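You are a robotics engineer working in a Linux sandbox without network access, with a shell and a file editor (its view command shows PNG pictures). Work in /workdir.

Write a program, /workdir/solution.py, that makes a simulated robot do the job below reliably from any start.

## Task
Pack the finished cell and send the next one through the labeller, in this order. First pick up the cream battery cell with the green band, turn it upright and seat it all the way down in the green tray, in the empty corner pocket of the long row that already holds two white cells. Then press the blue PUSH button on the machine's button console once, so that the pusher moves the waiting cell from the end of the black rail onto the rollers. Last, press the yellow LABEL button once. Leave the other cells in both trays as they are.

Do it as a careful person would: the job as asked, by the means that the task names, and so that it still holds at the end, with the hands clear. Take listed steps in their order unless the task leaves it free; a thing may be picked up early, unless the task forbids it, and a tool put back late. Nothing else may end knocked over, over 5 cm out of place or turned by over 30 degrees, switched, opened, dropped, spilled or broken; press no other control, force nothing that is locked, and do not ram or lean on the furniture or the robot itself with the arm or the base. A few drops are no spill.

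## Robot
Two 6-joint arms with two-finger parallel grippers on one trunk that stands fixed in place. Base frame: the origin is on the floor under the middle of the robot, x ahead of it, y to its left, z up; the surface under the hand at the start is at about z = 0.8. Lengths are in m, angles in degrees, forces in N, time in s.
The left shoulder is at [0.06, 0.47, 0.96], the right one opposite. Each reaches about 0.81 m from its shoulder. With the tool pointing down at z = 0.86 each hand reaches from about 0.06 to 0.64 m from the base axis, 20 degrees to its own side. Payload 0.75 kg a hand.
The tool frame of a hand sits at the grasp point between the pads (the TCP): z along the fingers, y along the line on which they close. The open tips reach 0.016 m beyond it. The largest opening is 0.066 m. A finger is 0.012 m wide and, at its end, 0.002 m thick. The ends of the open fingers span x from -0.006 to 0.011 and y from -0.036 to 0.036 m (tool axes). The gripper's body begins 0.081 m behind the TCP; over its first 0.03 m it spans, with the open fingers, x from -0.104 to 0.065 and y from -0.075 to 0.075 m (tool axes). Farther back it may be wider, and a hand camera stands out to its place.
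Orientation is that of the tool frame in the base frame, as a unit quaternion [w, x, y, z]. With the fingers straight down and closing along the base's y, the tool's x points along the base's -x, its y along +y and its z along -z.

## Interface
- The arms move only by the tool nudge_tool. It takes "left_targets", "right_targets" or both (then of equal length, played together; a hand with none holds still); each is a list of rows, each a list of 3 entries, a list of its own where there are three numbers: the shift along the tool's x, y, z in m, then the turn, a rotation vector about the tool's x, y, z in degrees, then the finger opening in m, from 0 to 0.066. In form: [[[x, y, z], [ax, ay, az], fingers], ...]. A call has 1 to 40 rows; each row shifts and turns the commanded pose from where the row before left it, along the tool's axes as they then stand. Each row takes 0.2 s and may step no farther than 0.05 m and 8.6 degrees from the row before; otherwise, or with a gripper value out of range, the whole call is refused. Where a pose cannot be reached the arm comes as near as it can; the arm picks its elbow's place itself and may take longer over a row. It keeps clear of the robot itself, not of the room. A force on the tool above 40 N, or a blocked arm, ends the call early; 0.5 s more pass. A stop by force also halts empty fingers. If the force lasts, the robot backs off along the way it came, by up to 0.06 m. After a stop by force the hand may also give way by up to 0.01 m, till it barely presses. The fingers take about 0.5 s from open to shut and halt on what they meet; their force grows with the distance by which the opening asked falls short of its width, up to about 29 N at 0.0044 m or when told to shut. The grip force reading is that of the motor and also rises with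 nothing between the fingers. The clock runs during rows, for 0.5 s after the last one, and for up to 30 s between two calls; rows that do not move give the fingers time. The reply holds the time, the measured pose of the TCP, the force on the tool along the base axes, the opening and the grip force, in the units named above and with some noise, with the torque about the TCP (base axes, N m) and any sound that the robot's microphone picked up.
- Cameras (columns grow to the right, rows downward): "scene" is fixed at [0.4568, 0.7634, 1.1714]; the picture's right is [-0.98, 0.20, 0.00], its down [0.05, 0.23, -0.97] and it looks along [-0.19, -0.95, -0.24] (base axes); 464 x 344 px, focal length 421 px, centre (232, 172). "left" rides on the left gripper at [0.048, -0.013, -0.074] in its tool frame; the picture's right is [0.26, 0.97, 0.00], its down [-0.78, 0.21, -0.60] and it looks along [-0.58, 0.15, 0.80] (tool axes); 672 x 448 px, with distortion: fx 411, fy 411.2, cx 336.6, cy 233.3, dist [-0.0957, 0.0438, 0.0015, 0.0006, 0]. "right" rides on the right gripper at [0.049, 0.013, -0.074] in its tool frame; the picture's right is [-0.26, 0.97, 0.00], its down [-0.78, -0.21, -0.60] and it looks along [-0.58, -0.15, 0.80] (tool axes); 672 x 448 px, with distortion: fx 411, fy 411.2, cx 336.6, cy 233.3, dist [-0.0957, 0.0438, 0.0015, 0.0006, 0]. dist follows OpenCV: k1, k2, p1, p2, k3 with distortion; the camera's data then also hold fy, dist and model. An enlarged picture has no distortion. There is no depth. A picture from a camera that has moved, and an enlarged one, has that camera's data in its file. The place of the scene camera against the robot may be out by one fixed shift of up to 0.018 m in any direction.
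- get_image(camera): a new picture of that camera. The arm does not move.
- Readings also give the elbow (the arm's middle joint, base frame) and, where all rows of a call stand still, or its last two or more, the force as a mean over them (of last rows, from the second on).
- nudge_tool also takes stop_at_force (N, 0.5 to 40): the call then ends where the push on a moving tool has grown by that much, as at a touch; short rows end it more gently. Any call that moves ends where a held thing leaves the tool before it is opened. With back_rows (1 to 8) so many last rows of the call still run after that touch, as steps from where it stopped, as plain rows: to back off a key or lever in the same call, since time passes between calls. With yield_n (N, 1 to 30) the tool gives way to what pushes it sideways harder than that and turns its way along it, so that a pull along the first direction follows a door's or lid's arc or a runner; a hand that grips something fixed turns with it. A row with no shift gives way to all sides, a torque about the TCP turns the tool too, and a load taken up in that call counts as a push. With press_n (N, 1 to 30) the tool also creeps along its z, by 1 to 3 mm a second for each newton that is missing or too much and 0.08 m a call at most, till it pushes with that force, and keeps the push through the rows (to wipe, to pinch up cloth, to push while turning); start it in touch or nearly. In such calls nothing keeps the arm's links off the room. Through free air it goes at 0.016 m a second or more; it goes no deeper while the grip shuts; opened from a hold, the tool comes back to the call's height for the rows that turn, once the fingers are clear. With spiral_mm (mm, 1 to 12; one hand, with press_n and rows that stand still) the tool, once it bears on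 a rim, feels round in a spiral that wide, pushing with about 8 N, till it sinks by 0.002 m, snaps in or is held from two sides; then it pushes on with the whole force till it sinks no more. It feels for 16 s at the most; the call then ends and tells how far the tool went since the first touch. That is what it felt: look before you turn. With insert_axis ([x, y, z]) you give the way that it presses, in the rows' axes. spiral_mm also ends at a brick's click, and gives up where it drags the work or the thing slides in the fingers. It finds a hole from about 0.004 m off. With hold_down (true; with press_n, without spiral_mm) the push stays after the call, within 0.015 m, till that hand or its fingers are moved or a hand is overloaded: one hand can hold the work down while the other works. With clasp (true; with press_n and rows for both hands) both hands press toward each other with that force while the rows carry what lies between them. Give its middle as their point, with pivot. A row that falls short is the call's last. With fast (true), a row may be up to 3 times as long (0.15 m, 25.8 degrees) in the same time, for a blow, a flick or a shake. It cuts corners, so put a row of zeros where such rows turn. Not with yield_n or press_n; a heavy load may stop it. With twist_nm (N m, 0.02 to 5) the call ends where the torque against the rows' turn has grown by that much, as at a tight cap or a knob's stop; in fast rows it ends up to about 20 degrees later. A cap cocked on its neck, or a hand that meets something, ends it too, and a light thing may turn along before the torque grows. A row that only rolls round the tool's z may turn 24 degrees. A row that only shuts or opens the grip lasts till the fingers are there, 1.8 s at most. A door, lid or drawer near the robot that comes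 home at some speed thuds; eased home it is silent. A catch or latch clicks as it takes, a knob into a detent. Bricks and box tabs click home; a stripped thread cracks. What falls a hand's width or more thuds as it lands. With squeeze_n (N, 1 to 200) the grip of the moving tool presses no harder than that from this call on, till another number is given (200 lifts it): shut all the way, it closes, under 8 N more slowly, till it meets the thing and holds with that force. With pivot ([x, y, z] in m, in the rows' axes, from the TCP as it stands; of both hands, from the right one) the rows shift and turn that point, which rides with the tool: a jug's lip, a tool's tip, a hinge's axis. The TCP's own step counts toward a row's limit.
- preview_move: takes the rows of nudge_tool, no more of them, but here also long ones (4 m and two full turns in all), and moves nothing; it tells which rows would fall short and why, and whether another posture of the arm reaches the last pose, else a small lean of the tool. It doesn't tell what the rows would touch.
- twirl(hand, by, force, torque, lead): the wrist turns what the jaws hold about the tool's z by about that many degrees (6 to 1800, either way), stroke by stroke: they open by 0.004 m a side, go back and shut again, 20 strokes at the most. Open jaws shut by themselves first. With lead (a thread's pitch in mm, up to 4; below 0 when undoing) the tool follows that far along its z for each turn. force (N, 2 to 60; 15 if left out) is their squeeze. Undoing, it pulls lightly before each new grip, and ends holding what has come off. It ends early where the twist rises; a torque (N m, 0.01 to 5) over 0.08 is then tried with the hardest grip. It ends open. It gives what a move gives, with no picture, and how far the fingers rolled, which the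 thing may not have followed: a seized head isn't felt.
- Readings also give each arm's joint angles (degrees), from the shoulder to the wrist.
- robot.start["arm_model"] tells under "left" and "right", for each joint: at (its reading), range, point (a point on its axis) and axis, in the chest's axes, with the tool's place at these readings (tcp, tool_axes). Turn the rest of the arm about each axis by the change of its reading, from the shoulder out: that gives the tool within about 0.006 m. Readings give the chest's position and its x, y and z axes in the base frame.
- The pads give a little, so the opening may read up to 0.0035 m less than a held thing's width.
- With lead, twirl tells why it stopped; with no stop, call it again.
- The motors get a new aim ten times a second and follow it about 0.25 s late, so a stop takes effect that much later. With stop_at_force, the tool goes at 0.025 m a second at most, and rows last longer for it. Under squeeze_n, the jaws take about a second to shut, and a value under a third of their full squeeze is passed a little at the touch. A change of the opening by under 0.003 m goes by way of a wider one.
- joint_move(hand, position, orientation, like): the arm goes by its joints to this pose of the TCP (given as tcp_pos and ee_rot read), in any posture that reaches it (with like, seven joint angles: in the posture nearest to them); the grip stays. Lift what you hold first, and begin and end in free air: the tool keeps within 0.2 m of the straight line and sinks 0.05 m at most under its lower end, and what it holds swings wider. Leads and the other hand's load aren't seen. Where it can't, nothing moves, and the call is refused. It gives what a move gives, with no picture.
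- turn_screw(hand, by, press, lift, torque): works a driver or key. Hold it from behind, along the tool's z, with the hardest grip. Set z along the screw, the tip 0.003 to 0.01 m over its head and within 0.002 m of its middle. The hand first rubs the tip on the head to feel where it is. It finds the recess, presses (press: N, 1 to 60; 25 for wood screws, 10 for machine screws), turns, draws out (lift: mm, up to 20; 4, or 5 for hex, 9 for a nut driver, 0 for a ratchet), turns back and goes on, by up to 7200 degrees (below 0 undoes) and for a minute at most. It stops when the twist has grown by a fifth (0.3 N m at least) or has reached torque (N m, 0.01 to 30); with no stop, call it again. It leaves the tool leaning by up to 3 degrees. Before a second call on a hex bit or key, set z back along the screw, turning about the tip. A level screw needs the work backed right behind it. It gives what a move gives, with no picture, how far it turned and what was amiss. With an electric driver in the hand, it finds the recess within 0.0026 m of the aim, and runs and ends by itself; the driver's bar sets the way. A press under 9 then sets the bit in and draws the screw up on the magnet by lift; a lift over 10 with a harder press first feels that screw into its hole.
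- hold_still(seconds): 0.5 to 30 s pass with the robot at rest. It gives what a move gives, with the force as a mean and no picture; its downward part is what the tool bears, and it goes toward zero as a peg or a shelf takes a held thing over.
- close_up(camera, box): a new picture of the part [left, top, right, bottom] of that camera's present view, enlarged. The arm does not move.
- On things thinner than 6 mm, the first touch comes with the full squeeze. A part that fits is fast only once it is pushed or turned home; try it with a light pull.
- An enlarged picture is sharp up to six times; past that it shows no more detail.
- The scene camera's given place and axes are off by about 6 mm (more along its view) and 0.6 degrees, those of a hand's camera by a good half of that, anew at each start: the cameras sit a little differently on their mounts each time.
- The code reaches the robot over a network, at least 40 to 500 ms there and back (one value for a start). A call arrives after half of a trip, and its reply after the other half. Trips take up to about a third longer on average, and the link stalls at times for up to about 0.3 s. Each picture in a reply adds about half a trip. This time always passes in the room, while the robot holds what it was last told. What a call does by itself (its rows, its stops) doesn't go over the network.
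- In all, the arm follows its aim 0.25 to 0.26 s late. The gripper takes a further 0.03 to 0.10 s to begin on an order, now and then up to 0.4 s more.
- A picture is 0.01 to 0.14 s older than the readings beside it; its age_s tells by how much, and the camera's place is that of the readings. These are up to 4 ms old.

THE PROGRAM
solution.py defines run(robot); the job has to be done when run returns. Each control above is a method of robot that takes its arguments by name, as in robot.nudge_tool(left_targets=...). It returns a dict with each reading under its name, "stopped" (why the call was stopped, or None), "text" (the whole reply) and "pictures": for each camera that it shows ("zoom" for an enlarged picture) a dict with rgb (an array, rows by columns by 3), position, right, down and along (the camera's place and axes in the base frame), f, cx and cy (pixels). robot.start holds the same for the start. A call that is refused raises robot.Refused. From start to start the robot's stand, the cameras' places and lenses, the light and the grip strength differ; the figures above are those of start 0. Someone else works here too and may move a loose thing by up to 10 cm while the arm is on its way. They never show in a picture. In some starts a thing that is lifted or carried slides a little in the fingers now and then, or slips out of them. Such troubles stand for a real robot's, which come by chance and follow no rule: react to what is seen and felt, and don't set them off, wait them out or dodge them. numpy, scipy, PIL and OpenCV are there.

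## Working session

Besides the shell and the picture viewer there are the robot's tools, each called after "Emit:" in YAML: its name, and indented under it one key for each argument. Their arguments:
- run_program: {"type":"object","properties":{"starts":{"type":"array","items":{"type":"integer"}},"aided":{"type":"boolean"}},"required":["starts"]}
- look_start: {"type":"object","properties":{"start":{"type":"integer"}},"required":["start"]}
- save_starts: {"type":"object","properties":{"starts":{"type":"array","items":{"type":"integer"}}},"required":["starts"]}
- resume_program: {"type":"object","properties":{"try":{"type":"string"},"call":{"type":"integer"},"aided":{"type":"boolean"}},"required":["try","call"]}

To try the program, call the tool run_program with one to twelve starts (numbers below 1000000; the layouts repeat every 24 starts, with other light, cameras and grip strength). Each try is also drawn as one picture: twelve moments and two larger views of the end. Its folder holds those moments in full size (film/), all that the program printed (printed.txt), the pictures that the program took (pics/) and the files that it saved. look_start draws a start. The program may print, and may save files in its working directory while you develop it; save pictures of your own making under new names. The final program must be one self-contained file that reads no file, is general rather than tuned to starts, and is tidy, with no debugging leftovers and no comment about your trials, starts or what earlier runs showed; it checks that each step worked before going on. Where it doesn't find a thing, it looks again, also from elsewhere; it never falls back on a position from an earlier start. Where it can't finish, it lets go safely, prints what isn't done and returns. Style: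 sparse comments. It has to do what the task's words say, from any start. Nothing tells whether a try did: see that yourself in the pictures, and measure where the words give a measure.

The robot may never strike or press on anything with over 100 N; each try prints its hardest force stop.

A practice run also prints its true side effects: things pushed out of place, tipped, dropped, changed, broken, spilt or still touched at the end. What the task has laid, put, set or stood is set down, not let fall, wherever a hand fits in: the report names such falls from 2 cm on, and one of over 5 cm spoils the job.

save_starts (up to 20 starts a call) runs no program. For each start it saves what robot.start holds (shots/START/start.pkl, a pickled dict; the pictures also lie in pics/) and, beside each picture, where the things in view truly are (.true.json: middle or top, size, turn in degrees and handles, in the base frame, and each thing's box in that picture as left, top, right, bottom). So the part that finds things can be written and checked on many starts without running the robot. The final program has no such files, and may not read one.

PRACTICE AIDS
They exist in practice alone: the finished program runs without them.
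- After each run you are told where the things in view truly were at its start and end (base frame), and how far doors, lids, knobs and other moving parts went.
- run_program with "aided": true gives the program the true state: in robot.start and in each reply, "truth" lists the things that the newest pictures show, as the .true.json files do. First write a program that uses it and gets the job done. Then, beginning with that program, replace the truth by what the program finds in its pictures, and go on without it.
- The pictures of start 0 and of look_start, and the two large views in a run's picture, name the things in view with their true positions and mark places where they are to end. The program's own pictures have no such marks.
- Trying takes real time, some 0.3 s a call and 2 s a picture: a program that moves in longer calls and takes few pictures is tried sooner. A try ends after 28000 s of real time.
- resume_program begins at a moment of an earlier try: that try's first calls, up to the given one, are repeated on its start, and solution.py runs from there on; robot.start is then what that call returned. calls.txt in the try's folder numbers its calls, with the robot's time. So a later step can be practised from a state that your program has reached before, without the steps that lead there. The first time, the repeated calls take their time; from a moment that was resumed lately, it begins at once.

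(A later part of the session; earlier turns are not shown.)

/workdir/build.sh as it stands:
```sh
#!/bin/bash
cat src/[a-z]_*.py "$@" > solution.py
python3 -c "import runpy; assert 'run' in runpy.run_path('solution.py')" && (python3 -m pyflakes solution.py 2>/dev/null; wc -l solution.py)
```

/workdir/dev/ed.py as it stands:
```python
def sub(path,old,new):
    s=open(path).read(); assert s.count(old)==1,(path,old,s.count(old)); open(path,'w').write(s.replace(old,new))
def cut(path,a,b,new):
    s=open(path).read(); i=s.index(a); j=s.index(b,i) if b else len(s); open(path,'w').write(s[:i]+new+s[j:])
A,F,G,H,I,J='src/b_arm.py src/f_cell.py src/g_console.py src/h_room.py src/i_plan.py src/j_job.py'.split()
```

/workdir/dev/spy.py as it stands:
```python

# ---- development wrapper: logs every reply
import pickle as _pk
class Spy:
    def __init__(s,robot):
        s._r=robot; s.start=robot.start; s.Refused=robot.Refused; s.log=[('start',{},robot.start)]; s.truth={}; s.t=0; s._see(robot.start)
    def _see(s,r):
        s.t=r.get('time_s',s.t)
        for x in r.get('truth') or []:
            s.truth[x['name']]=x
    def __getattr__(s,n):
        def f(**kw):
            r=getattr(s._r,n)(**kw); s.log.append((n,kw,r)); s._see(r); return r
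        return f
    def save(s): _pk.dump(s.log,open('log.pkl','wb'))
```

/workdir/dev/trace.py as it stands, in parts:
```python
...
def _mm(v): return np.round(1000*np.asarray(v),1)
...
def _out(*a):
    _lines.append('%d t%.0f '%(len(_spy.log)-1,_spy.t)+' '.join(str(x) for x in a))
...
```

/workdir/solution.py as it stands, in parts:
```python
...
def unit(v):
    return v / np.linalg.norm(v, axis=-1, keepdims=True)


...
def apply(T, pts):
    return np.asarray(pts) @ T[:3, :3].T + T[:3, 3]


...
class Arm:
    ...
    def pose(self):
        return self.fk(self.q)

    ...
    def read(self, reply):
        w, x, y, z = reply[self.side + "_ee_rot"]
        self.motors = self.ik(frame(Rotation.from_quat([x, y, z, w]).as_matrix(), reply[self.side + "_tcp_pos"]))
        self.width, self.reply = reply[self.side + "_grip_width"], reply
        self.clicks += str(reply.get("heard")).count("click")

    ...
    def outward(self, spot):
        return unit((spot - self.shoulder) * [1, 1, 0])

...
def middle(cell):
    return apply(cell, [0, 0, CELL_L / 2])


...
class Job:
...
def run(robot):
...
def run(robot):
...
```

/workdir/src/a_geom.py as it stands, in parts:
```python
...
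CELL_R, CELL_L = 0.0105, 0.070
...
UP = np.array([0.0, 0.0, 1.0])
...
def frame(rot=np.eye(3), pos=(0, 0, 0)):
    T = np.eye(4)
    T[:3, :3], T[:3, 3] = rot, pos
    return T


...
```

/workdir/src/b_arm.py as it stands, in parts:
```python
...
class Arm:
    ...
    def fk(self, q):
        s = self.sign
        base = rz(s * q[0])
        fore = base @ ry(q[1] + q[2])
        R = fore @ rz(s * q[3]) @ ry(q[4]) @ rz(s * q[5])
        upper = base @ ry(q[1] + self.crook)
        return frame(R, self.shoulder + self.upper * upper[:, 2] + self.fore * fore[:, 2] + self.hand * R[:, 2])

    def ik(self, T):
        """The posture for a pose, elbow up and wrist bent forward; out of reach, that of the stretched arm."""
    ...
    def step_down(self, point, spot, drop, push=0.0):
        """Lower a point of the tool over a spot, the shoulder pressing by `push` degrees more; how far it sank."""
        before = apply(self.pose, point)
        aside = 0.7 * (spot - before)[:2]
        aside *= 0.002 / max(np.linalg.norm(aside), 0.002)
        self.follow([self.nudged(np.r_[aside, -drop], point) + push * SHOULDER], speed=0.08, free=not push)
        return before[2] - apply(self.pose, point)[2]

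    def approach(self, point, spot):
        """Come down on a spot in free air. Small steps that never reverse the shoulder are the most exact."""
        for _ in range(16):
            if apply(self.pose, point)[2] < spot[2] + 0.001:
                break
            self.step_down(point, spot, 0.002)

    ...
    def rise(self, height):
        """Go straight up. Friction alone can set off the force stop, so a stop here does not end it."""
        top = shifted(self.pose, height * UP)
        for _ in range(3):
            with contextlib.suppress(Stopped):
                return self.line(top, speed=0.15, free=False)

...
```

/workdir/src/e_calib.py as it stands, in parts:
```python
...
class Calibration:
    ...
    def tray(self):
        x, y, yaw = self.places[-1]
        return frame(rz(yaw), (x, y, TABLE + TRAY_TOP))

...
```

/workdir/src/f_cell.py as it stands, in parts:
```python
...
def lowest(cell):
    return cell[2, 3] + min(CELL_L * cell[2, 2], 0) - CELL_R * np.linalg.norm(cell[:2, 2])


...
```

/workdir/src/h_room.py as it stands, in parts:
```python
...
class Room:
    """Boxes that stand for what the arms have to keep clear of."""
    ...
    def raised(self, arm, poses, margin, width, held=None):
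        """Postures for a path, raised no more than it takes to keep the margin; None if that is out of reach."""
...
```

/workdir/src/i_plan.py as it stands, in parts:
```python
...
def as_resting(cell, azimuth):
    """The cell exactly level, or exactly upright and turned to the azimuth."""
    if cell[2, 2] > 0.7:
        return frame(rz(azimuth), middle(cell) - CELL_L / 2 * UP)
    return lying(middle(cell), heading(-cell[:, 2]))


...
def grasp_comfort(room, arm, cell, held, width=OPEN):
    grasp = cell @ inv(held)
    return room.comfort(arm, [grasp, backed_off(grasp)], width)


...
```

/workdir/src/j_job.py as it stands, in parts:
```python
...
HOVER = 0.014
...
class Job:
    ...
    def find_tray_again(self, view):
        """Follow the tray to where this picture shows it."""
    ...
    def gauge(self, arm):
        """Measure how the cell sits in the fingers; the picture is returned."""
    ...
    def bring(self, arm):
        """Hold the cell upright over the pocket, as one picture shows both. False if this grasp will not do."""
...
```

View /workdir/runs/031_start19/film.png

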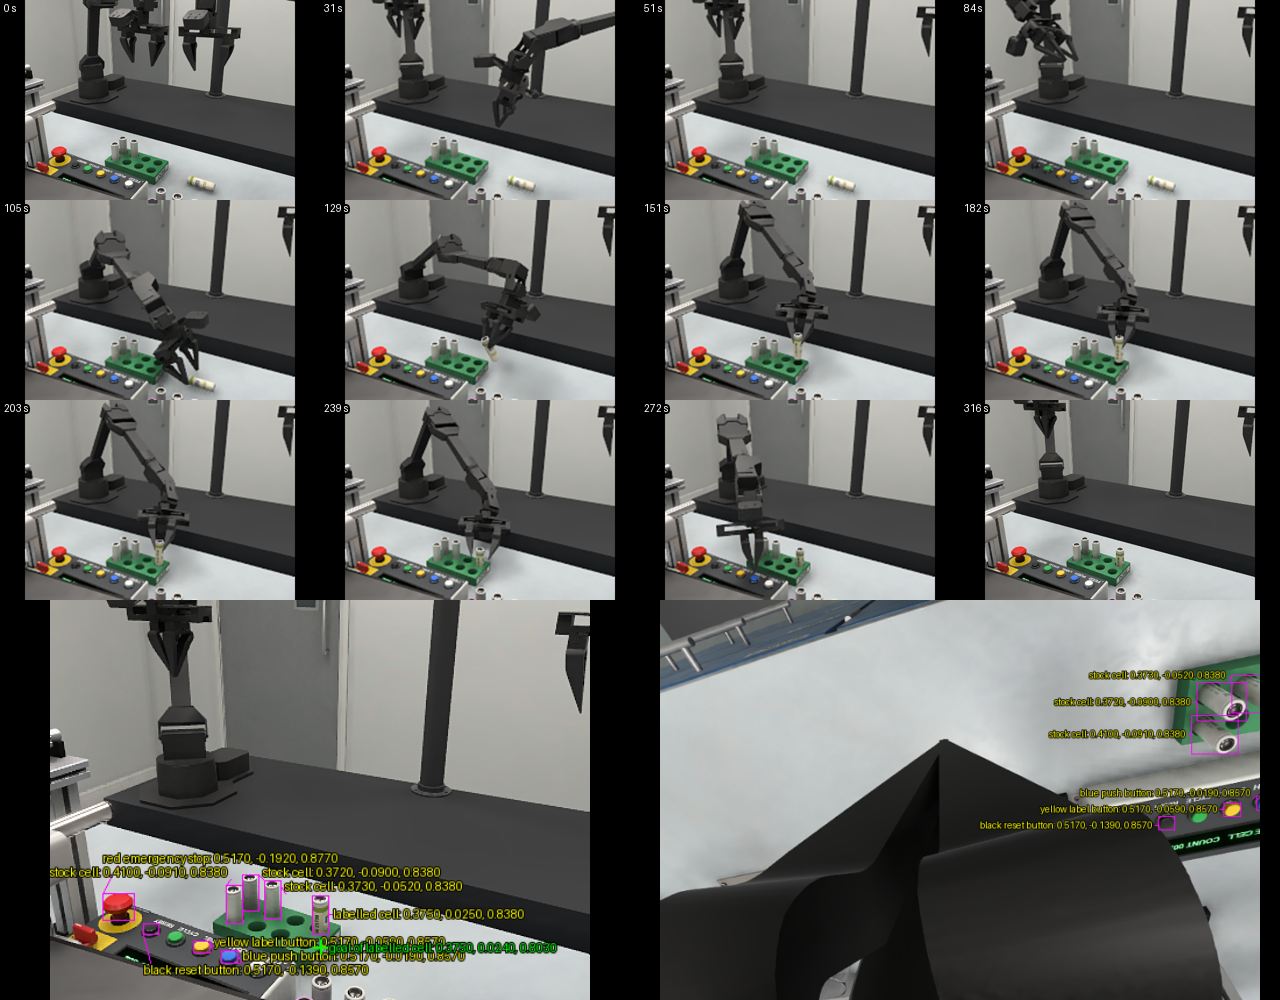

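```bash
cd /workdir && cat > dev/replay.py <<'E'
import pickle, sys, runpy, types, numpy as np
class Done(BaseException): pass
class Fake:
    class Refused(Exception): pass
    def __init__(s,log): s.log=log; s.i=0; s.start=log[0][2]
    def __getattr__(s,n):
        def f(**kw):
            s.i+=1
            if s.i>=len(s.log) or s.log[s.i][0]!=n: raise Done((s.i,n))
            return s.log[s.i][2]
        return f
def load(d):
    src=open(d+'/solution.py').read().split('# ---- development wrapper')[0]
    m=types.ModuleType('m'); exec(compile(src,'sol','exec'),m.__dict__)
    return m, Fake(pickle.load(open(d+'/log.pkl','rb')))
E
cat > dev/t_foot.py <<'E'
import sys,glob,pickle; sys.path.insert(0,'dev')
from replay import *
from multiprocessing import Pool
def one(d):
    m,R=load(d); out=[]
    f=m.Job.find_tray_again
    def g(j,view):
        r=f(j,view)
        if j.held is not None and r:
            arm=[a for a in j.arms if not a.parked][0]
            T={x['name']:x for x in R.log[R.i][2].get('truth',[])}
            if 'labelled cell' in T and 'green finished tray pocket two' in T:
                cell=arm.pose@j.held; rim=m.apply(j.tray,j.pocket)
                true=np.array(T['labelled cell']['centre'])-T['green finished tray pocket two']['top']-[0,0,0.023]
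                out.append(dict(d=d,i=R.i,side=arm.side,q=arm.q,foot=cell[:3,3]-rim,est=m.middle(cell)-rim,true=true,out=arm.outward(rim),fwd=m.unit(arm.pose[:3,2]*[1,1,0]),axis=cell[:3,2],tilt=T['labelled cell']['tilt'],held=j.held,cam=view.pose,rim=rim))
        return r
    m.Job.find_tray_again=g
    try: m.run(R)
    except Done as e: print(d,'diverged',e)
    return out
if __name__=='__main__':
    res=sum(Pool(8).map(one,sorted(sum((glob.glob('runs/%s_*'%a) for a in sys.argv[1:]),[]))),[])
    pickle.dump(res,open('dev/foot.pkl','wb'))
    np.set_printoptions(precision=1,suppress=True,linewidth=200)
    for d in sorted({r['d'] for r in res}):
        for name,sel in (('free',lambda z:z>0.005),('rim',lambda z:abs(z)<0.005),('in',lambda z:z<-0.005)):
            rs=[r for r in res if r['d']==d and sel(r['foot'][2])]
            if rs:
                E=np.array([[(r['true']-r['est'])@r['out'],(r['true']-r['est'])@np.cross([0,0,1],r['out']),(r['true']-r['est'])[2]] for r in rs])*1000
                print(d[5:] if name=='free' else '',rs[0]['side'][0] if name=='free' else '',name,len(rs),E.mean(0),end=' ')
        print()
E
nproc; OMP_NUM_THREADS=1 python3 dev/t_foot.py 029 030 031
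```

```text
2multiprocessing.pool.RemoteTraceback: 
"""
Traceback (most recent call last):
  File "/workdir/dev/t_foot.py", line 18, in one
    try: m.run(R)
         ~~~~~^^^
  File "sol", line 1352, in run
  File "sol", line 1289, in pack
  File "sol", line 1243, in seat
  File "sol", line 1209, in bring
  File "/workdir/dev/t_foot.py", line 10, in g
    arm=[a for a in j.arms if not a.parked][0]
                                  ^^^^^^^^
AttributeError: 'Arm' object has no attribute 'parked'
"""

The above exception was the direct cause of the following exception:

Traceback (most recent call last):
  File "/workdir/dev/t_foot.py", line 22, in <module>
    res=sum(Pool(8).map(one,sorted(sum((glob.glob('runs/%s_*'%a) for a in sys.argv[1:]),[]))),[])
            ~~~~~~~~~~~^^^^^^^^^^^^^^^^^^^^^^^^^^^^^^^^^^^^^^^^^^^^^^^^^^^^^^^^^^^^^^^^^^^^^^
AttributeError: 'Arm' object has no attribute 'parked'
```

```bash
cd /workdir && sed -i 's/arm=\[a for a in j.arms if not a.parked\]\[0\]/arm=[a for a in j.arms if a.grip==0][0]/; s/Pool(8)/Pool(2)/' dev/t_foot.py && time OMP_NUM_THREADS=1 python3 dev/t_foot.py 029 030 031 2>&1 | tail -30
```

```text
029_start0 l free 13 [ 0.1  0.4 -0.1]   rim 1 [ 0.  -0.3 -0.5]   in 11 [ 0.4  0.9 -0.3] 
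029_start1 r free 4 [-0.4  0.1 -0.5]   rim 1 [-0.7 -0.2 -0.6]   in 1 [-1.4 -0.3 -0.6] 
029_start2 r free 1 [-0.1 -0.4 -0.2]   in 1 [ 0.1  2.6 -0. ] 
030_start0 l free 2 [-0.1  0.3 -0.2]   in 1 [ 1.   0.3 -0.4] 
030_start10 r free 1 [-0.2 -0.1 -0.6]   in 1 [-0.2  2.2 -0.7] 
030_start11 l free 2 [-0.3  0.4  0.1]   in 1 [ 0.3  0.3 -0.6] 
030_start12 r free 7 [ 0.3  1.  -0.9]   rim 5 [ 0.2  0.6 -0.5]   in 1 [-0.6  0.9  1.3] 
030_start3 l free 1 [-0.   0.5  0.1]   in 1 [-0.3  1.4 -0.2] 
030_start4 l free 1 [-0.6  0.7 -1.2]   in 1 [ 0.4  0.3 -1. ] 
031_start12 r free 2 [-0.1  0.7 -0.8]   rim 1 [-0.2  0.6 -0.5]   in 1 [-0.   0.2 -0.8] 
031_start13 r free 1 [-0.5  0.1  0.3]   in 1 [-0.8  0.9 -0.6] 
031_start14 r free 6 [-0.3  0.2 -0.4]   rim 5 [-0.1  0.3 -0.4]   in 1 [-0.4  2.2 -0.4] 
031_start15 l free 4 [ 0.1  0.3 -0.4]   in 2 [ 1.3  1.1 -2.6] 
031_start16 r free 4 [-0.6  0.4  0.1]   rim 3 [-0.3  0.8  0. ]   in 1 [-0.9  0.7 -0.9] 
031_start17 l free 2 [-0.3  0.4  0.2]   rim 1 [-0.1 -0.2 -0.3]   in 1 [-0.2  1.8  0. ] 
031_start18 r free 1 [ 0.5  0.4 -0.5]   in 1 [-0.5  0.5 -1. ] 
031_start19 r free 4 [-0.6  0.7 -0.3]   rim 2 [-0.6  0.2 -0.4]   in 1 [-0.9  0.8 -0.7] 
real	3m19.318s
user	5m23.512s
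sys	0m7.750s
```

```bash
cd /workdir && python3 - <<'E'
import pickle, numpy as np
np.set_printoptions(precision=1,suppress=True,linewidth=200)
res=pickle.load(open('dev/foot.pkl','rb'))
for r in res:
    if r['foot'][2]<0.005 and '029_start0' not in r['d']:
        B=np.array([r['out'],np.cross([0,0,1],r['out']),[0,0,1]])
        print(r['d'][5:],r['i'],r['side'][0],'foot',B@r['foot']*1000,'axis',np.degrees(B@r['axis'])[:2],'true mid',(B@r['true']*1000-[0,0,35]),r['tilt'],'fwd',(B@r['fwd'])[:2])
E
```

```text
029_start1 55 r foot [-2.2 -2.6  0.6] axis [ 0.2 -0.3] true mid [-2.8 -3.  -0. ] 0 fwd [ 0.8 -0.6]
029_start1 79 r foot [  2.1  -0.6 -22.4] axis [-0.3  0.2] true mid [  0.5  -0.8 -23. ] 1 fwd [ 0.8 -0.6]
029_start2 55 r foot [  1.   -3.7 -22.9] axis [1.  3.6] true mid [  1.6   1.2 -23. ] 1 fwd [ 0.1 -1. ]
030_start0 47 l foot [ -0.5   0.2 -22.5] axis [2.5 0.7] true mid [  2.   1. -23.] 2 fwd [ 0.8 -0.6]
030_start10 53 r foot [  2.4  -2.7 -22.3] axis [-2.3  1.7] true mid [  0.8   0.6 -23. ] 2 fwd [ 0.1 -1. ]
030_start11 51 l foot [  0.5  -0.9 -22.4] axis [1.  1.3] true mid [  1.4   0.3 -23. ] 1 fwd [ 0.7 -0.7]
030_start12 50 r foot [-0.  -3.4  0.5] axis [0.1 0.5] true mid [ 0.3 -2.2 -0. ] 2 fwd [ 0.1 -1. ]
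030_start12 68 r foot [ 1.6 -2.7  0.6] axis [-0.7  0.5] true mid [ 1.7 -2.5 -0. ] 2 fwd [ 0.3 -1. ]
030_start12 84 r foot [ 0.4 -2.5  0.5] axis [0.1 0.2] true mid [-0.2 -1.4 -0. ] 1 fwd [ 0.3 -1. ]
030_start12 103 r foot [ 0.7 -4.9  0.6] axis [0.2 1. ] true mid [ 1.5 -3.8 -0. ] 2 fwd [ 0.3 -1. ]
030_start12 121 r foot [ 1.4 -2.8  0.3] axis [-0.6  0.7] true mid [ 1.2 -1.6 -0. ] 2 fwd [ 0.3 -1. ]
030_start12 143 r foot [  2.8  -2.5 -24.3] axis [-1.3  2.3] true mid [  1.4  -0.2 -23. ] 2 fwd [ 0.3 -1. ]
030_start3 49 l foot [  1.2  -2.3 -22.8] axis [0.7 1.8] true mid [  1.4   0.2 -23. ] 1 fwd [ 0.8 -0.6]
030_start4 52 l foot [  1.3  -1.4 -22. ] axis [0. 0.] true mid [  1.6  -1.1 -23. ] 0 fwd [ 0.7 -0.7]
031_start12 50 r foot [-1.4 -2.6  0.5] axis [ 1.  -0.1] true mid [-1.1 -2.  -0. ] 1 fwd [ 0.1 -1. ]
031_start12 69 r foot [  0.7  -1.6 -19.2] axis [-0.2  0.9] true mid [  0.6  -0.8 -20. ] 1 fwd [ 0.1 -1. ]
031_start13 53 r foot [  2.2  -0.8 -22.4] axis [-0.5  3. ] true mid [  1.1   1.9 -23. ] 3 fwd [ 0.2 -1. ]
031_start14 51 r foot [ 4.4 -1.3  0.1] axis [-0.3  0.4] true mid [ 4.2 -0.7 -0. ] 1 fwd [ 0.1 -1. ]
031_start14 70 r foot [ 2.9 -0.1  0.6] axis [0.  0.5] true mid [ 3.   0.9 -0. ] 1 fwd [ 0.3 -1. ]
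031_start14 88 r foot [3.  1.3 0.6] axis [-0.2 -0.3] true mid [ 3.   0.9 -0. ] 1 fwd [ 0.1 -1. ]
031_start14 105 r foot [ 0.7 -2.  -0.3] axis [0.1 0.6] true mid [ 0.6 -0.8 -0. ] 1 fwd [ 0.1 -1. ]
031_start14 123 r foot [4.1 2.2 0.8] axis [0.5 1.4] true mid [ 4.1  2.9 -0. ] 2 fwd [ 0.3 -1. ]
031_start14 140 r foot [  2.1  -3.7 -22.5] axis [-0.2  4.3] true mid [  1.6   1.2 -23. ] 2 fwd [ 0.3 -1. ]
031_start15 54 l foot [ -0.7  -2.1 -18.4] axis [1.1 1. ] true mid [  1.4   0.3 -23. ] 1 fwd [ 0.7 -0.7]
031_start15 70 l foot [ -0.2  -0.4 -22.4] axis [0.9 0.3] true mid [  1.4   0.3 -23. ] 0 fwd [ 0.7 -0.7]
031_start16 45 r foot [ 1.9 -1.3 -0.3] axis [0.3 0.7] true mid [ 1.4 -0.2 -0. ] 1 fwd [ 0.1 -1. ]
031_start16 64 r foot [ 4.5  1.1 -0.4] axis [-0.1  0.5] true mid [ 4.1  2.9 -0. ] 1 fwd [ 0.3 -1. ]
031_start16 82 r foot [ 2.6 -1.   0.6] axis [0.  0.5] true mid [ 2.8 -0.5 -0. ] 1 fwd [ 0.3 -1. ]
031_start16 96 r foot [  2.2  -2.1 -22. ] axis [0.2 1.8] true mid [  1.4  -0.2 -23. ] 2 fwd [ 0.3 -1. ]
031_start17 39 l foot [-4.3 -5.9  3.4] axis [-1.9  2.2] true mid [-5.5 -4.7  3. ] 3 fwd [ 0.7 -0.7]
031_start17 54 l foot [  0.9  -3.8 -22.9] axis [1.2 3.7] true mid [  1.4   0.3 -23. ] 1 fwd [ 0.7 -0.7]
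031_start18 49 r foot [  1.1  -2.5 -22. ] axis [1.3 2.9] true mid [  1.4  -0.3 -23. ] 2 fwd [ 0.1 -1. ]
031_start19 65 r foot [ 2.8 -1.2  0.4] axis [-0.4  0.6] true mid [ 1.9 -1.1 -0. ] 1 fwd [ 0.8 -0.6]
031_start19 81 r foot [ 1.5 -0.5  0.4] axis [-0.2  0.7] true mid [ 0.8  0.5 -0. ] 1 fwd [ 0.8 -0.6]
031_start19 99 r foot [  1.9   0.6 -22.3] axis [0.2 0.9] true mid [  1.1   1.9 -23. ] 2 fwd [ 0.8 -0.6]
```

```bash
cd /workdir && cat > dev/t_carry.py <<'E'
import sys; sys.path.insert(0,'dev')
from replay import *
np.set_printoptions(precision=0,suppress=True,linewidth=200)
for d in sys.argv[1:]:
    m,R=load('runs/'+d); globals().update({k:v for k,v in m.__dict__.items() if not k.startswith('__')})
    def carry(self, arm, start, goal, held):
        first, last, grip = arm.ik(start), arm.ik(goal), middle(held)
        a, b = apply(start, grip), apply(goal, grip)
        t = np.linspace(0, 1, 12 + int(abs(last - first).max() / 5))
        print(d,arm.side,first,last)
        for early in (0.4, 0.2, 0, -0.2, -0.4):
            turn, move = (np.clip((t - max(e, 0)) / (1 - abs(e)), 0, 1) for e in (-early, early))
            turns = [arm.fk(first + (last - first) * k)[:3, :3] for k in turn]
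            poses = [frame(R, a + (b - a) * k - R @ grip) for R, k in zip(turns, move)]
            if path := self.raised(arm, poses, 0.013, 2 * CELL_R, held):
                P=np.array(path); print('  ',early,'elbow',P[:,2].min().round(),'q5',P[:,4].min().round(),P[:,4].max().round(),'slack',round(min(map(arm.slack,path))),'top',round(max(lowest(arm.fk(q)@held) for q in path),3))
            else: print('  ',early,None)
        raise Done()
    m.Room.carry=carry
    bg=m.best_grasp
    def best_grasp(room,cell,holds):
        print([(a.side[0],round(mm,2),round(m.grasp_comfort(room,a,m.as_resting(cell,0),h),2)) for mm,a,h in holds]); return bg(room,cell,holds)
    m.best_grasp=best_grasp
    try: m.run(R)
    except Done: pass
E
python3 dev/t_carry.py 031_start19 031_start17 031_start14 030_start3
```

```text
[('l', np.float64(0.99), np.float64(0.17)), ('l', np.float64(0.36), np.float64(0.61)), ('l', np.float64(0.88), np.float64(-1.01)), ('l', np.float64(0.68), np.float64(-2.01)), ('r', np.float64(0.74), np.float64(0.49)), ('r', np.float64(-0.05), np.float64(0.24)), ('r', np.float64(0.83), np.float64(0.21)), ('r', np.float64(0.62), np.float64(-0.73))]
031_start19 right [ 56.  59.  45.  25.  50. -45.] [ 74.  54.  52. -56.  85. -74.]
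   0.4 None
   0.2 None
   0 elbow 21.0 q5 51.0 87.0 slack -2 top 0.852
   -0.2 elbow 44.0 q5 46.0 85.0 slack 10 top 0.845
   -0.4 elbow 44.0 q5 43.0 85.0 slack 10 top 0.85
[('l', np.float64(0.99), np.float64(0.27)), ('l', np.float64(0.36), np.float64(0.63)), ('l', np.float64(0.88), np.float64(-0.88)), ('l', np.float64(0.68), np.float64(-2.0)), ('r', np.float64(0.26), np.float64(0.63)), ('r', np.float64(0.83), np.float64(0.19)), ('r', np.float64(0.62), np.float64(-0.75))]
031_start17 left [ 56.  53.  55. -19. 100. 147.] [41. 30. 98. 75. 47. 67.]
   0.4 elbow 55.0 q5 47.0 101.0 slack 13 top 0.865
   0.2 elbow 55.0 q5 47.0 101.0 slack 13 top 0.853
   0 elbow 52.0 q5 47.0 100.0 slack 14 top 0.851
   -0.2 elbow 36.0 q5 47.0 109.0 slack 5 top 0.848
   -0.4 None
[('l', np.float64(0.99), np.float64(-1.25)), ('l', np.float64(0.36), np.float64(-0.89)), ('l', np.float64(0.88), np.float64(-1.66)), ('l', np.float64(0.68), np.float64(-2.11)), ('r', np.float64(0.71), np.float64(0.84)), ('r', np.float64(0.33), np.float64(0.79)), ('r', np.float64(0.86), np.float64(0.26)), ('r', np.float64(0.65), np.float64(-0.68))]
031_start14 right [ 53.  49.  65.  30.  42. -56.] [ 73.  49.  62. -54.  88. -65.]
   0.4 None
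   0.2 None
   0 elbow 44.0 q5 43.0 89.0 slack 10 top 0.852
   -0.2 elbow 57.0 q5 40.0 88.0 slack 17 top 0.848
   -0.4 elbow 61.0 q5 39.0 88.0 slack 18 top 0.849
[('l', np.float64(0.99), np.float64(0.83)), ('l', np.float64(0.36), np.float64(0.82)), ('l', np.float64(0.88), np.float64(0.25)), ('l', np.float64(0.68), np.float64(-0.2)), ('r', np.float64(0.71), np.float64(-0.65)), ('r', np.float64(-0.02), np.float64(-0.62)), ('r', np.float64(0.73), np.float64(-0.78)), ('r', np.float64(0.52), np.float64(-0.69))]
030_start3 left [ 52.  44.  72. -21.  92. 147.] [ 36.  22. 111.  83.  43.  61.]
   0.4 elbow 72.0 q5 43.0 93.0 slack 22 top 0.855
   0.2 elbow 72.0 q5 43.0 92.0 slack 22 top 0.852
   0 elbow 69.0 q5 43.0 92.0 slack 22 top 0.85
   -0.2 elbow 59.0 q5 43.0 98.0 slack 16 top 0.848
   -0.4 elbow 33.0 q5 43.0 113.0 slack 2 top 0.848
```

```bash
cd /workdir && python3 - <<'E'
exec(open('dev/ed.py').read())
cut(H,'    def carry(self',None,'''    def carry(self, arm, start, goal, held):
        """Postures that take a held cell low over the table, turning it early or late as suits the arm; or None."""
        first, last, grip = arm.ik(start), arm.ik(goal), middle(held)
        a, b = apply(start, grip), apply(goal, grip)
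        t = np.linspace(0, 1, 12 + int(abs(last - first).max() / 5))
        paths = []
        for early in (0.3, 0, -0.3):
            turn, move = (np.clip((t - max(e, 0)) / (1 - abs(e)), 0, 1) for e in (-early, early))
            turns = [arm.fk(first + (last - first) * k)[:3, :3] for k in turn]
            poses = [frame(R, a + (b - a) * k - R @ grip) for R, k in zip(turns, move)]
            paths.append(self.raised(arm, poses, 0.013, 2 * CELL_R, held))
        return max(filter(None, paths), key=lambda path: min(map(arm.slack, path)), default=None)
''')
sub(H,'for early in (0.3, 0, -0.3):','for early in (0.4, 0.2, 0, -0.2, -0.4):')
E
cat > dev/exp11.py <<'E'

# ---- seating experiment
def _B(self, arm, rim):
    foot = self.held[:3, 3]
    arm.approach(foot, rim + 0.001 * UP)
    for _ in range(4):
        arm.step_down(foot, rim, 0.002, push=0.02)
        if apply(arm.pose, foot)[2] < rim[2] - 0.003: return True
    return False
def _A(self, arm, rim):
    foot, outward = self.held[:3, 3], arm.outward(rim)
    arm.approach(foot, rim - 0.001 * outward + 0.003 * UP)
    for along in np.linspace(-0.001, 0.0025, 7):
        arm.step_down(foot, rim + along * outward, 0, push=0.45)
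        if apply(arm.pose, foot)[2] < rim[2] - 0.003: return True
    return False
def _slide(self, arm):
    foot, rim = self.held[:3, 3], apply(self.tray, self.pocket)
    off = (rim - apply(arm.pose, foot)) * [1, 1, 0]
    for k in np.linspace(0, 1, 4):
        arm.step_down(foot, rim + k * off, 0.001, push=0.1)
        if apply(arm.pose, foot)[2] < rim[2] - 0.003: return True
    return False
def _seat(self, arm):
    res=[]
    def off():
        self.find_tray_again(self.gauge(arm)); rim=apply(self.tray,self.pocket); o=arm.outward(rim)
        d=apply(arm.pose,self.held[:3,3])-rim
        return _mm([d@o,d@np.cross(UP,o),d[2]])
    for k in range(14):
        try:
            if not self.bring(arm): break
            v='BBA'[k%3]
            ok=(_B if v=='B' else _A)(self,arm,apply(self.tray,self.pocket))
            txt=v+('+' if ok else '-')
            if not ok:
                txt+=str(off()[:2])
                ok=_slide(self,arm); txt+='S'+('+' if ok else '-'+str(off()[:2]))
            res.append(txt); _out('TRIAL',txt)
            arm.rise(HOVER+self.tray[2,3]-apply(arm.pose,self.held[:3,3])[2])
        except Stopped as e: res.append('stop')
    print(arm.side,' '.join(res))
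    raise SystemExit
Job.seat=_seat
_run0=_run
def _run(r):
    try: _run0(r)
    except SystemExit: pass
E
./build.sh dev/spy.py dev/trace.py dev/exp11.py
```

```text
1475 solution.py
```

Emit:
run_program:
  starts: [12,14,16,19,17]
  aided: true

```text
start 12: the program ran to its end; ended at 549 s after 334 calls; force stops 0; side effects: done cell is still touched; picture: runs/032_start12/film.png
truly, at the start (base frame, m): labelled cell middle [0.38, 0.095, 0.811], turned 0.0 degrees; green finished tray pocket two top [0.371, -0.033, 0.803], turned -180.0 degrees; blue push button middle [0.517, -0.069, 0.857], slid to -0.0 (shut 0.0, open 0.003); yellow label button middle [0.517, -0.109, 0.857], slid to -0.0 (shut 0.0, open 0.003); stock cell middle [0.371, -0.147, 0.838], turned -90.0 degrees; stock cell middle [0.409, -0.147, 0.838], turned -90.0 degrees; red emergency stop middle [0.517, -0.242, 0.877], slid to 0.0 (shut 0.0, open 0.006); stock cell middle [0.371, -0.109, 0.838], turned -90.0 degrees; black reset button middle [0.517, -0.189, 0.857], slid to -0.0 (shut 0.0, open 0.003); green cycle button middle [0.517, -0.149, 0.857], slid to -0.0 (shut 0.0, open 0.003); green finished tray middle [0.39, -0.09, 0.813], turned -180.0 degrees; red main switch middle [0.571, -0.242, 0.862], turned to 90.0 degrees (shut 0.0, open 90.0); white feed button middle [0.517, -0.029, 0.857], slid to -0.0 (shut 0.0, open 0.003); new cell middle [0.519, 0.053, 0.838], turned -61.0 degrees; new cell middle [0.519, 0.091, 0.838], turned -99.0 degrees; new cell middle [0.519, 0.129, 0.838], turned 94.0 degrees
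truly, at the end (base frame, m): labelled cell middle [0.369, -0.032, 0.874], turned 101.0 degrees; green finished tray pocket two top [0.371, -0.032, 0.803], turned -180.0 degrees; blue push button middle [0.517, -0.069, 0.857], slid to -0.0 (shut 0.0, open 0.003); yellow label button middle [0.517, -0.109, 0.857], slid to -0.0 (shut 0.0, open 0.003); stock cell middle [0.371, -0.108, 0.838], turned -90.0 degrees; green finished tray middle [0.39, -0.089, 0.813], turned -180.0 degrees; stock cell middle [0.371, -0.146, 0.838], turned -90.0 degrees; stock cell middle [0.409, -0.146, 0.838], turned -90.0 degrees; white feed button middle [0.517, -0.029, 0.857], slid to -0.0 (shut 0.0, open 0.003); new cell middle [0.519, 0.053, 0.838], turned -61.0 degrees; green cycle button middle [0.517, -0.149, 0.857], slid to -0.0 (shut 0.0, open 0.003); new cell middle [0.519, 0.091, 0.838], turned -99.0 degrees; purple returned cell middle [0.557, 0.053, 0.838], turned -20.0 degrees; black reset button middle [0.517, -0.189, 0.857], slid to -0.0 (shut 0.0, open 0.003); new cell middle [0.519, 0.129, 0.838], turned 94.0 degrees; blue returned cell middle [0.557, 0.091, 0.838], turned -70.0 degrees
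truly, parts that move: blue push button slides from 0 (shut) to 3 (open) mm: -0 at the start, -0 to -0 on the way, -0 at the end; yellow label button slides from 0 (shut) to 3 (open) mm: -0 at the start, -0 to -0 on the way, -0 at the end; red emergency stop slides from 0 (shut) to 6 (open) mm: 0 at the start, 0 to 0 on the way, 0 at the end; black reset button slides from 0 (shut) to 3 (open) mm: -0 at the start, -0 to -0 on the way, -0 at the end; green cycle button slides from 0 (shut) to 3 (open) mm: -0 at the start, -0 to -0 on the way, -0 at the end; red main switch turns from 0 (shut) to 90 (open) degrees: 90 at the start, 90 to 90 on the way, 90 at the end; white feed button slides from 0 (shut) to 3 (open) mm: -0 at the start, -0 to -0 on the way, -0 at the end; tester contact pin slides from 0 (shut) to 4 (open) mm: -0 at the start, -0 to -0 on the way, -0 at the end
right B-[ 0. -3.]S-[ 0.1 -3. ] B-[-0.1 -3.3]S-[ 1.8 -2.7] A-[ 1.8 -2.8]S-[ 1.9 -3.2] B-[ 0.7 -3.6]S-[ 1.9 -4.6] B-[ 1.2 -3.1]S-[ 1.2 -3. ] A-[-0.3 -3.3]S+ B-[-0.8 -3.2]S-[-0.6 -3.2] B-[-0.  -3.9]S-[-0.4 -3.3] A-[ 0.3 -3. ]S-[ 0.2 -2.9] B-[ 0.7 -2.8]S-[ 0.6 -2.8] B-[ 1.6 -3.3]S-[ 1.6 -3.5] A-[ 2.  -3.6]S-[ 1.9 -3.6] B-[ 0.5 -2.2]S-[ 0.5 -2.4] B-[ 0.6 -3.2]S-[ 0.4 -2.8]
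cpu 39 heard [] {'pick': 1, 'feel_in': 0, 'lay_down': 0, 'recover': 0, 'back_away': 0, 'EXC': 0}

start 14: the program ran to its end; ended at 655 s after 331 calls; force stops 0; side effects: done cell is still touched; picture: runs/032_start14/film.png
truly, at the start (base frame, m): labelled cell middle [0.38, 0.095, 0.811], turned 0.0 degrees; green finished tray pocket two top [0.371, -0.033, 0.803], turned -180.0 degrees; blue push button middle [0.517, -0.069, 0.857], slid to -0.0 (shut 0.0, open 0.003); yellow label button middle [0.517, -0.109, 0.857], slid to -0.0 (shut 0.0, open 0.003); stock cell middle [0.371, -0.147, 0.838], turned -90.0 degrees; stock cell middle [0.371, -0.109, 0.838], turned -90.0 degrees; stock cell middle [0.409, -0.147, 0.838], turned -90.0 degrees; green finished tray middle [0.39, -0.09, 0.813], turned -180.0 degrees; red emergency stop middle [0.517, -0.242, 0.877], slid to 0.0 (shut 0.0, open 0.006); green cycle button middle [0.517, -0.149, 0.857], slid to -0.0 (shut 0.0, open 0.003); black reset button middle [0.517, -0.189, 0.857], slid to -0.0 (shut 0.0, open 0.003); white feed button middle [0.517, -0.029, 0.857], slid to -0.0 (shut 0.0, open 0.003); new cell middle [0.519, 0.091, 0.838], turned -99.0 degrees; new cell middle [0.519, 0.129, 0.838], turned 94.0 degrees; new cell middle [0.519, 0.053, 0.838], turned -61.0 degrees; red main switch middle [0.571, -0.242, 0.862], turned to 90.0 degrees (shut 0.0, open 90.0)
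truly, at the end (base frame, m): labelled cell middle [0.38, -0.009, 0.875], turned 112.0 degrees; green finished tray pocket two top [0.375, -0.024, 0.803], turned 178.0 degrees; blue push button middle [0.517, -0.069, 0.857], slid to -0.0 (shut 0.0, open 0.003); yellow label button middle [0.517, -0.109, 0.857], slid to -0.0 (shut 0.0, open 0.003); stock cell middle [0.373, -0.1, 0.838], turned -92.0 degrees; green finished tray middle [0.393, -0.081, 0.813], turned 178.0 degrees; stock cell middle [0.372, -0.138, 0.838], turned -92.0 degrees; stock cell middle [0.41, -0.139, 0.838], turned -92.0 degrees; white feed button middle [0.517, -0.029, 0.857], slid to -0.0 (shut 0.0, open 0.003); new cell middle [0.519, 0.053, 0.838], turned -61.0 degrees; new cell middle [0.519, 0.091, 0.838], turned -99.0 degrees; purple returned cell middle [0.557, 0.053, 0.838], turned -20.0 degrees; green cycle button middle [0.517, -0.149, 0.857], slid to -0.0 (shut 0.0, open 0.003); new cell middle [0.519, 0.129, 0.838], turned 94.0 degrees; blue returned cell middle [0.557, 0.091, 0.838], turned -70.0 degrees; black infeed tray middle [0.538, 0.11, 0.813], turned -90.0 degrees
truly, parts that move: blue push button slides from 0 (shut) to 3 (open) mm: -0 at the start, -0 to -0 on the way, -0 at the end; yellow label button slides from 0 (shut) to 3 (open) mm: -0 at the start, -0 to -0 on the way, -0 at the end; red emergency stop slides from 0 (shut) to 6 (open) mm: 0 at the start, 0 to 0 on the way, 0 at the end; green cycle button slides from 0 (shut) to 3 (open) mm: -0 at the start, -0 to -0 on the way, -0 at the end; black reset button slides from 0 (shut) to 3 (open) mm: -0 at the start, -0 to -0 on the way, -0 at the end; white feed button slides from 0 (shut) to 3 (open) mm: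 -0 at the start, -0 to -0 on the way, -0 at the end; red main switch turns from 0 (shut) to 90 (open) degrees: 90 at the start, 90 to 90 on the way, 90 at the end; red tester probe slides from 0 (shut) to 13 (open) mm: 0 at the start, 0 to 0 on the way, 0 at the end
right B-[ 3.9 -1.6]S+ B-[ 2.  -1.7]S-[ 1.5 -0.7] A-[6.7 0. ]S-[15.1  4.5] B-[ 4.3 -0.8]S-[ 2.9 -0.3] B-[ 4.5 -1.6]S-[ 2.6 -1.6] A-[ 4.4 -1.2]S-[1.4 0.1] B-[ 2.8 -1.1]S-[ 2.5 -1.2] B-[ 3.  -0.8]S-[ 1.6 -0.1] A-[ 5.4 -0.8]S-[2.8 0.1] B-[ 2.8 -1. ]S-[ 0.7 -0.1] B-[ 4.2 -1.2]S-[ 1.5 -0.4] A-[ 0.8 -0.9]S-[0.6 0.5] B-[ 3.5 -0.8]S-[ 1.4 -0.2] B-[7.6 0.5]S-[14.9  4.7]
cpu 41 heard [] {'pick': 1, 'feel_in': 0, 'lay_down': 0, 'recover': 0, 'back_away': 0, 'EXC': 0}

start 16: the program ran to its end; ended at 480 s after 291 calls; force stops 0; side effects: done cell is still touched; picture: runs/032_start16/film.png
truly, at the start (base frame, m): labelled cell middle [0.38, 0.095, 0.811], turned 0.0 degrees; green finished tray pocket two top [0.371, -0.033, 0.803], turned 180.0 degrees; blue push button middle [0.517, -0.069, 0.857], slid to -0.0 (shut 0.0, open 0.003); yellow label button middle [0.517, -0.109, 0.857], slid to -0.0 (shut 0.0, open 0.003); stock cell middle [0.371, -0.109, 0.838], turned -90.0 degrees; stock cell middle [0.371, -0.147, 0.838], turned -90.0 degrees; stock cell middle [0.409, -0.147, 0.838], turned -90.0 degrees; green finished tray middle [0.39, -0.09, 0.813], turned 180.0 degrees; green cycle button middle [0.517, -0.149, 0.857], slid to -0.0 (shut 0.0, open 0.003); white feed button middle [0.517, -0.029, 0.857], slid to -0.0 (shut 0.0, open 0.003); new cell middle [0.519, 0.053, 0.838], turned -61.0 degrees; new cell middle [0.519, 0.091, 0.838], turned -99.0 degrees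; black reset button middle [0.517, -0.189, 0.857], slid to -0.0 (shut 0.0, open 0.003); red emergency stop middle [0.517, -0.242, 0.877], slid to 0.0 (shut 0.0, open 0.006); new cell middle [0.519, 0.129, 0.838], turned 94.0 degrees; new cell middle [0.519, 0.167, 0.838], turned -111.0 degrees
truly, at the end (base frame, m): labelled cell middle [0.376, -0.024, 0.87], turned 105.0 degrees; green finished tray pocket two top [0.376, -0.029, 0.803], turned 178.0 degrees; blue push button middle [0.517, -0.069, 0.857], slid to -0.0 (shut 0.0, open 0.003); yellow label button middle [0.517, -0.109, 0.857], slid to -0.0 (shut 0.0, open 0.003); stock cell middle [0.374, -0.105, 0.838], turned -92.0 degrees; green finished tray middle [0.393, -0.086, 0.813], turned 178.0 degrees; stock cell middle [0.372, -0.143, 0.838], turned -92.0 degrees; stock cell middle [0.41, -0.144, 0.838], turned -92.0 degrees; white feed button middle [0.517, -0.029, 0.857], slid to -0.0 (shut 0.0, open 0.003); new cell middle [0.519, 0.053, 0.838], turned -61.0 degrees; new cell middle [0.519, 0.091, 0.838], turned -99.0 degrees; green cycle button middle [0.517, -0.149, 0.857], slid to -0.0 (shut 0.0, open 0.003); purple returned cell middle [0.557, 0.053, 0.838], turned -20.0 degrees; new cell middle [0.519, 0.129, 0.838], turned 94.0 degrees; blue returned cell middle [0.557, 0.091, 0.838], turned -70.0 degrees; black reset button middle [0.517, -0.189, 0.857], slid to -0.0 (shut 0.0, open 0.003)
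truly, parts that move: blue push button slides from 0 (shut) to 3 (open) mm: -0 at the start, -0 to -0 on the way, -0 at the end; yellow label button slides from 0 (shut) to 3 (open) mm: -0 at the start, -0 to -0 on the way, -0 at the end; green cycle button slides from 0 (shut) to 3 (open) mm: -0 at the start, -0 to -0 on the way, -0 at the end; white feed button slides from 0 (shut) to 3 (open) mm: -0 at the start, -0 to -0 on the way, -0 at the end; black reset button slides from 0 (shut) to 3 (open) mm: -0 at the start, -0 to -0 on the way, -0 at the end; red emergency stop slides from 0 (shut) to 6 (open) mm: 0 at the start, 0 to 0 on the way, 0 at the end; red main switch turns from 0 (shut) to 90 (open) degrees: 90 at the start, 90 to 90 on the way, 90 at the end
right B-[ 2.8 -0.9]S-[-0.  -0.5] B-[ 3.7 -0.7]S-[4.7 0.1] A-[ 2.7 -1. ]S-[4.1 1.1] B-[ 2.9 -0.4]S-[4.3 0.5] B+ A+ B-[ 3.  -0.8]S-[ 0.9 -0.1] B-[ 3.6 -1.1]S+ A+ B-[ 2.7 -1.1]S-[ 2.  -0.2] B+ A-[ 1.8 -0.7]S-[ 2.  -0.7] B-[ 3.4 -0.2]S-[4.2 0.7] B-[ 5.8 -1.5]S-[3.6 0.3]
cpu 32 heard [] {'pick': 1, 'feel_in': 0, 'lay_down': 0, 'recover': 0, 'back_away': 0, 'EXC': 0}

start 19: the program ran to its end; ended at 579 s after 325 calls; force stops 0; side effects: done cell is still touched; picture: runs/032_start19/film.png
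truly, at the start (base frame, m): labelled cell middle [0.38, 0.145, 0.811], turned 0.0 degrees; green finished tray pocket two top [0.371, 0.017, 0.803], turned 180.0 degrees; blue push button middle [0.517, -0.019, 0.857], slid to -0.0 (shut 0.0, open 0.003); yellow label button middle [0.517, -0.059, 0.857], slid to -0.0 (shut 0.0, open 0.003); stock cell middle [0.371, -0.097, 0.838], turned -90.0 degrees; stock cell middle [0.371, -0.059, 0.838], turned -90.0 degrees; stock cell middle [0.409, -0.097, 0.838], turned -90.0 degrees; green finished tray middle [0.39, -0.04, 0.813], turned 180.0 degrees; green cycle button middle [0.517, -0.099, 0.857], slid to -0.0 (shut 0.0, open 0.003); red emergency stop middle [0.517, -0.192, 0.877], slid to 0.0 (shut 0.0, open 0.006); black reset button middle [0.517, -0.139, 0.857], slid to -0.0 (shut 0.0, open 0.003); white feed button middle [0.517, 0.021, 0.857], slid to -0.0 (shut 0.0, open 0.003); new cell middle [0.519, 0.103, 0.838], turned -61.0 degrees; new cell middle [0.519, 0.141, 0.838], turned -99.0 degrees; new cell middle [0.519, 0.179, 0.838], turned 94.0 degrees; new cell middle [0.519, 0.217, 0.838], turned -111.0 degrees
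truly, at the end (base frame, m): labelled cell middle [0.378, 0.031, 0.868], turned 121.0 degrees; green finished tray pocket two top [0.38, 0.031, 0.803], turned 177.0 degrees; blue push button middle [0.517, -0.019, 0.857], slid to -0.0 (shut 0.0, open 0.003); yellow label button middle [0.517, -0.059, 0.857], slid to -0.0 (shut 0.0, open 0.003); stock cell middle [0.376, -0.045, 0.838], turned -93.0 degrees; green finished tray middle [0.396, -0.027, 0.813], turned 177.0 degrees; stock cell middle [0.374, -0.083, 0.838], turned -93.0 degrees; stock cell middle [0.412, -0.086, 0.838], turned -93.0 degrees; white feed button middle [0.517, 0.021, 0.857], slid to -0.0 (shut 0.0, open 0.003); new cell middle [0.519, 0.103, 0.838], turned -61.0 degrees; new cell middle [0.519, 0.141, 0.838], turned -99.0 degrees; green cycle button middle [0.517, -0.099, 0.857], slid to -0.0 (shut 0.0, open 0.003); purple returned cell middle [0.557, 0.103, 0.838], turned -20.0 degrees; new cell middle [0.519, 0.179, 0.838], turned 94.0 degrees; blue returned cell middle [0.557, 0.141, 0.838], turned -70.0 degrees; black infeed tray middle [0.538, 0.16, 0.813], turned -90.0 degrees
truly, parts that move: blue push button slides from 0 (shut) to 3 (open) mm: -0 at the start, -0 to -0 on the way, -0 at the end; yellow label button slides from 0 (shut) to 3 (open) mm: -0 at the start, -0 to -0 on the way, -0 at the end; green cycle button slides from 0 (shut) to 3 (open) mm: -0 at the start, -0 to -0 on the way, -0 at the end; red emergency stop slides from 0 (shut) to 6 (open) mm: 0 at the start, 0 to 0 on the way, 0 at the end; black reset button slides from 0 (shut) to 3 (open) mm: -0 at the start, -0 to -0 on the way, -0 at the end; white feed button slides from 0 (shut) to 3 (open) mm: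 -0 at the start, -0 to -0 on the way, -0 at the end; red main switch turns from 0 (shut) to 90 (open) degrees: 90 at the start, 90 to 90 on the way, 90 at the end
right B-[ 2.4 -2.3]S-[0.4 1.5] B-[ 2.4 -1.6]S-[-0.6  0.1] A+ B-[ 6.7 -1.3]S-[11.4 -0.5] B-[ 3.5 -2.1]S-[ 4.  -1.3] A-[ 5.1 -1.8]S-[ 4.1 -0.7] B-[ 5.4 -1.8]S-[ 2.3 -0.3] B-[ 1.9 -1.1]S-[ 1.8 -1.4] A-[ 1.1 -1.4]S-[ 1.  -1.4] B-[ 0.6 -2.2]S-[ 0.8 -1.7] B-[ 6.5 -1. ]S-[9.2 0.7] A-[ 3.6 -2.6]S-[ 5.  -0.6] B-[ 1.8 -2.6]S-[ 3.3 -2.2] B-[ 3.2 -2.1]S-[1.2 0.1]
cpu 40 heard [] {'pick': 1, 'feel_in': 0, 'lay_down': 0, 'recover': 0, 'back_away': 0, 'EXC': 0}

start 17: the program ran to its end; ended at 392 s after 209 calls; force stops 0; side effects: done cell is still touched; picture: runs/032_start17/film.png
truly, at the start (base frame, m): labelled cell middle [0.38, 0.145, 0.811], turned 0.0 degrees; green finished tray pocket two top [0.371, 0.017, 0.803], turned 180.0 degrees; blue push button middle [0.517, -0.019, 0.857], slid to -0.0 (shut 0.0, open 0.003); yellow label button middle [0.517, -0.059, 0.857], slid to -0.0 (shut 0.0, open 0.003); stock cell middle [0.371, -0.097, 0.838], turned -90.0 degrees; stock cell middle [0.371, -0.059, 0.838], turned -90.0 degrees; stock cell middle [0.409, -0.097, 0.838], turned -90.0 degrees; green finished tray middle [0.39, -0.04, 0.813], turned 180.0 degrees; red emergency stop middle [0.517, -0.192, 0.877], slid to 0.0 (shut 0.0, open 0.006); green cycle button middle [0.517, -0.099, 0.857], slid to -0.0 (shut 0.0, open 0.003); white feed button middle [0.517, 0.021, 0.857], slid to -0.0 (shut 0.0, open 0.003); black reset button middle [0.517, -0.139, 0.857], slid to -0.0 (shut 0.0, open 0.003); new cell middle [0.519, 0.103, 0.838], turned -61.0 degrees; new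 cell middle [0.519, 0.141, 0.838], turned -99.0 degrees; new cell middle [0.519, 0.179, 0.838], turned 94.0 degrees; new cell middle [0.519, 0.217, 0.838], turned -111.0 degrees
truly, at the end (base frame, m): labelled cell middle [0.368, 0.022, 0.874], turned 23.0 degrees; green finished tray pocket two top [0.368, 0.021, 0.803], turned -179.0 degrees; blue push button middle [0.517, -0.019, 0.857], slid to -0.0 (shut 0.0, open 0.003); yellow label button middle [0.517, -0.059, 0.857], slid to -0.0 (shut 0.0, open 0.003); stock cell middle [0.369, -0.055, 0.838], turned -89.0 degrees; green finished tray middle [0.388, -0.035, 0.813], turned -179.0 degrees; stock cell middle [0.37, -0.093, 0.838], turned -89.0 degrees; stock cell middle [0.408, -0.092, 0.838], turned -89.0 degrees; white feed button middle [0.517, 0.021, 0.857], slid to -0.0 (shut 0.0, open 0.003); new cell middle [0.519, 0.103, 0.838], turned -61.0 degrees; new cell middle [0.519, 0.141, 0.838], turned -99.0 degrees; green cycle button middle [0.517, -0.099, 0.857], slid to -0.0 (shut 0.0, open 0.003); purple returned cell middle [0.557, 0.103, 0.838], turned -20.0 degrees; new cell middle [0.519, 0.179, 0.838], turned 94.0 degrees; blue returned cell middle [0.557, 0.141, 0.838], turned -70.0 degrees; black infeed tray middle [0.538, 0.16, 0.813], turned -90.0 degrees
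truly, parts that move: blue push button slides from 0 (shut) to 3 (open) mm: -0 at the start, -0 to -0 on the way, -0 at the end; yellow label button slides from 0 (shut) to 3 (open) mm: -0 at the start, -0 to -0 on the way, -0 at the end; red emergency stop slides from 0 (shut) to 6 (open) mm: 0 at the start, 0 to 0 on the way, 0 at the end; green cycle button slides from 0 (shut) to 3 (open) mm: -0 at the start, -0 to -0 on the way, -0 at the end; white feed button slides from 0 (shut) to 3 (open) mm: -0 at the start, -0 to -0 on the way, -0 at the end; black reset button slides from 0 (shut) to 3 (open) mm: -0 at the start, -0 to -0 on the way, -0 at the end; red main switch turns from 0 (shut) to 90 (open) degrees: 90 at the start, 90 to 90 on the way, 90 at the end; red tester probe slides from 0 (shut) to 13 (open) mm: 0 at the start, 0 to 0 on the way, 0 at the end
left B+ B+ A+ B-[-0.8  1.3]S+ B+ A+ B+ B+ A+ B+ B+ A+ B+ B-[ 2.9 -0. ]S-[ 3.1 -0.4]
cpu 23 heard [] {'pick': 1, 'feel_in': 0, 'lay_down': 0, 'recover': 0, 'back_away': 0, 'EXC': 0}
```

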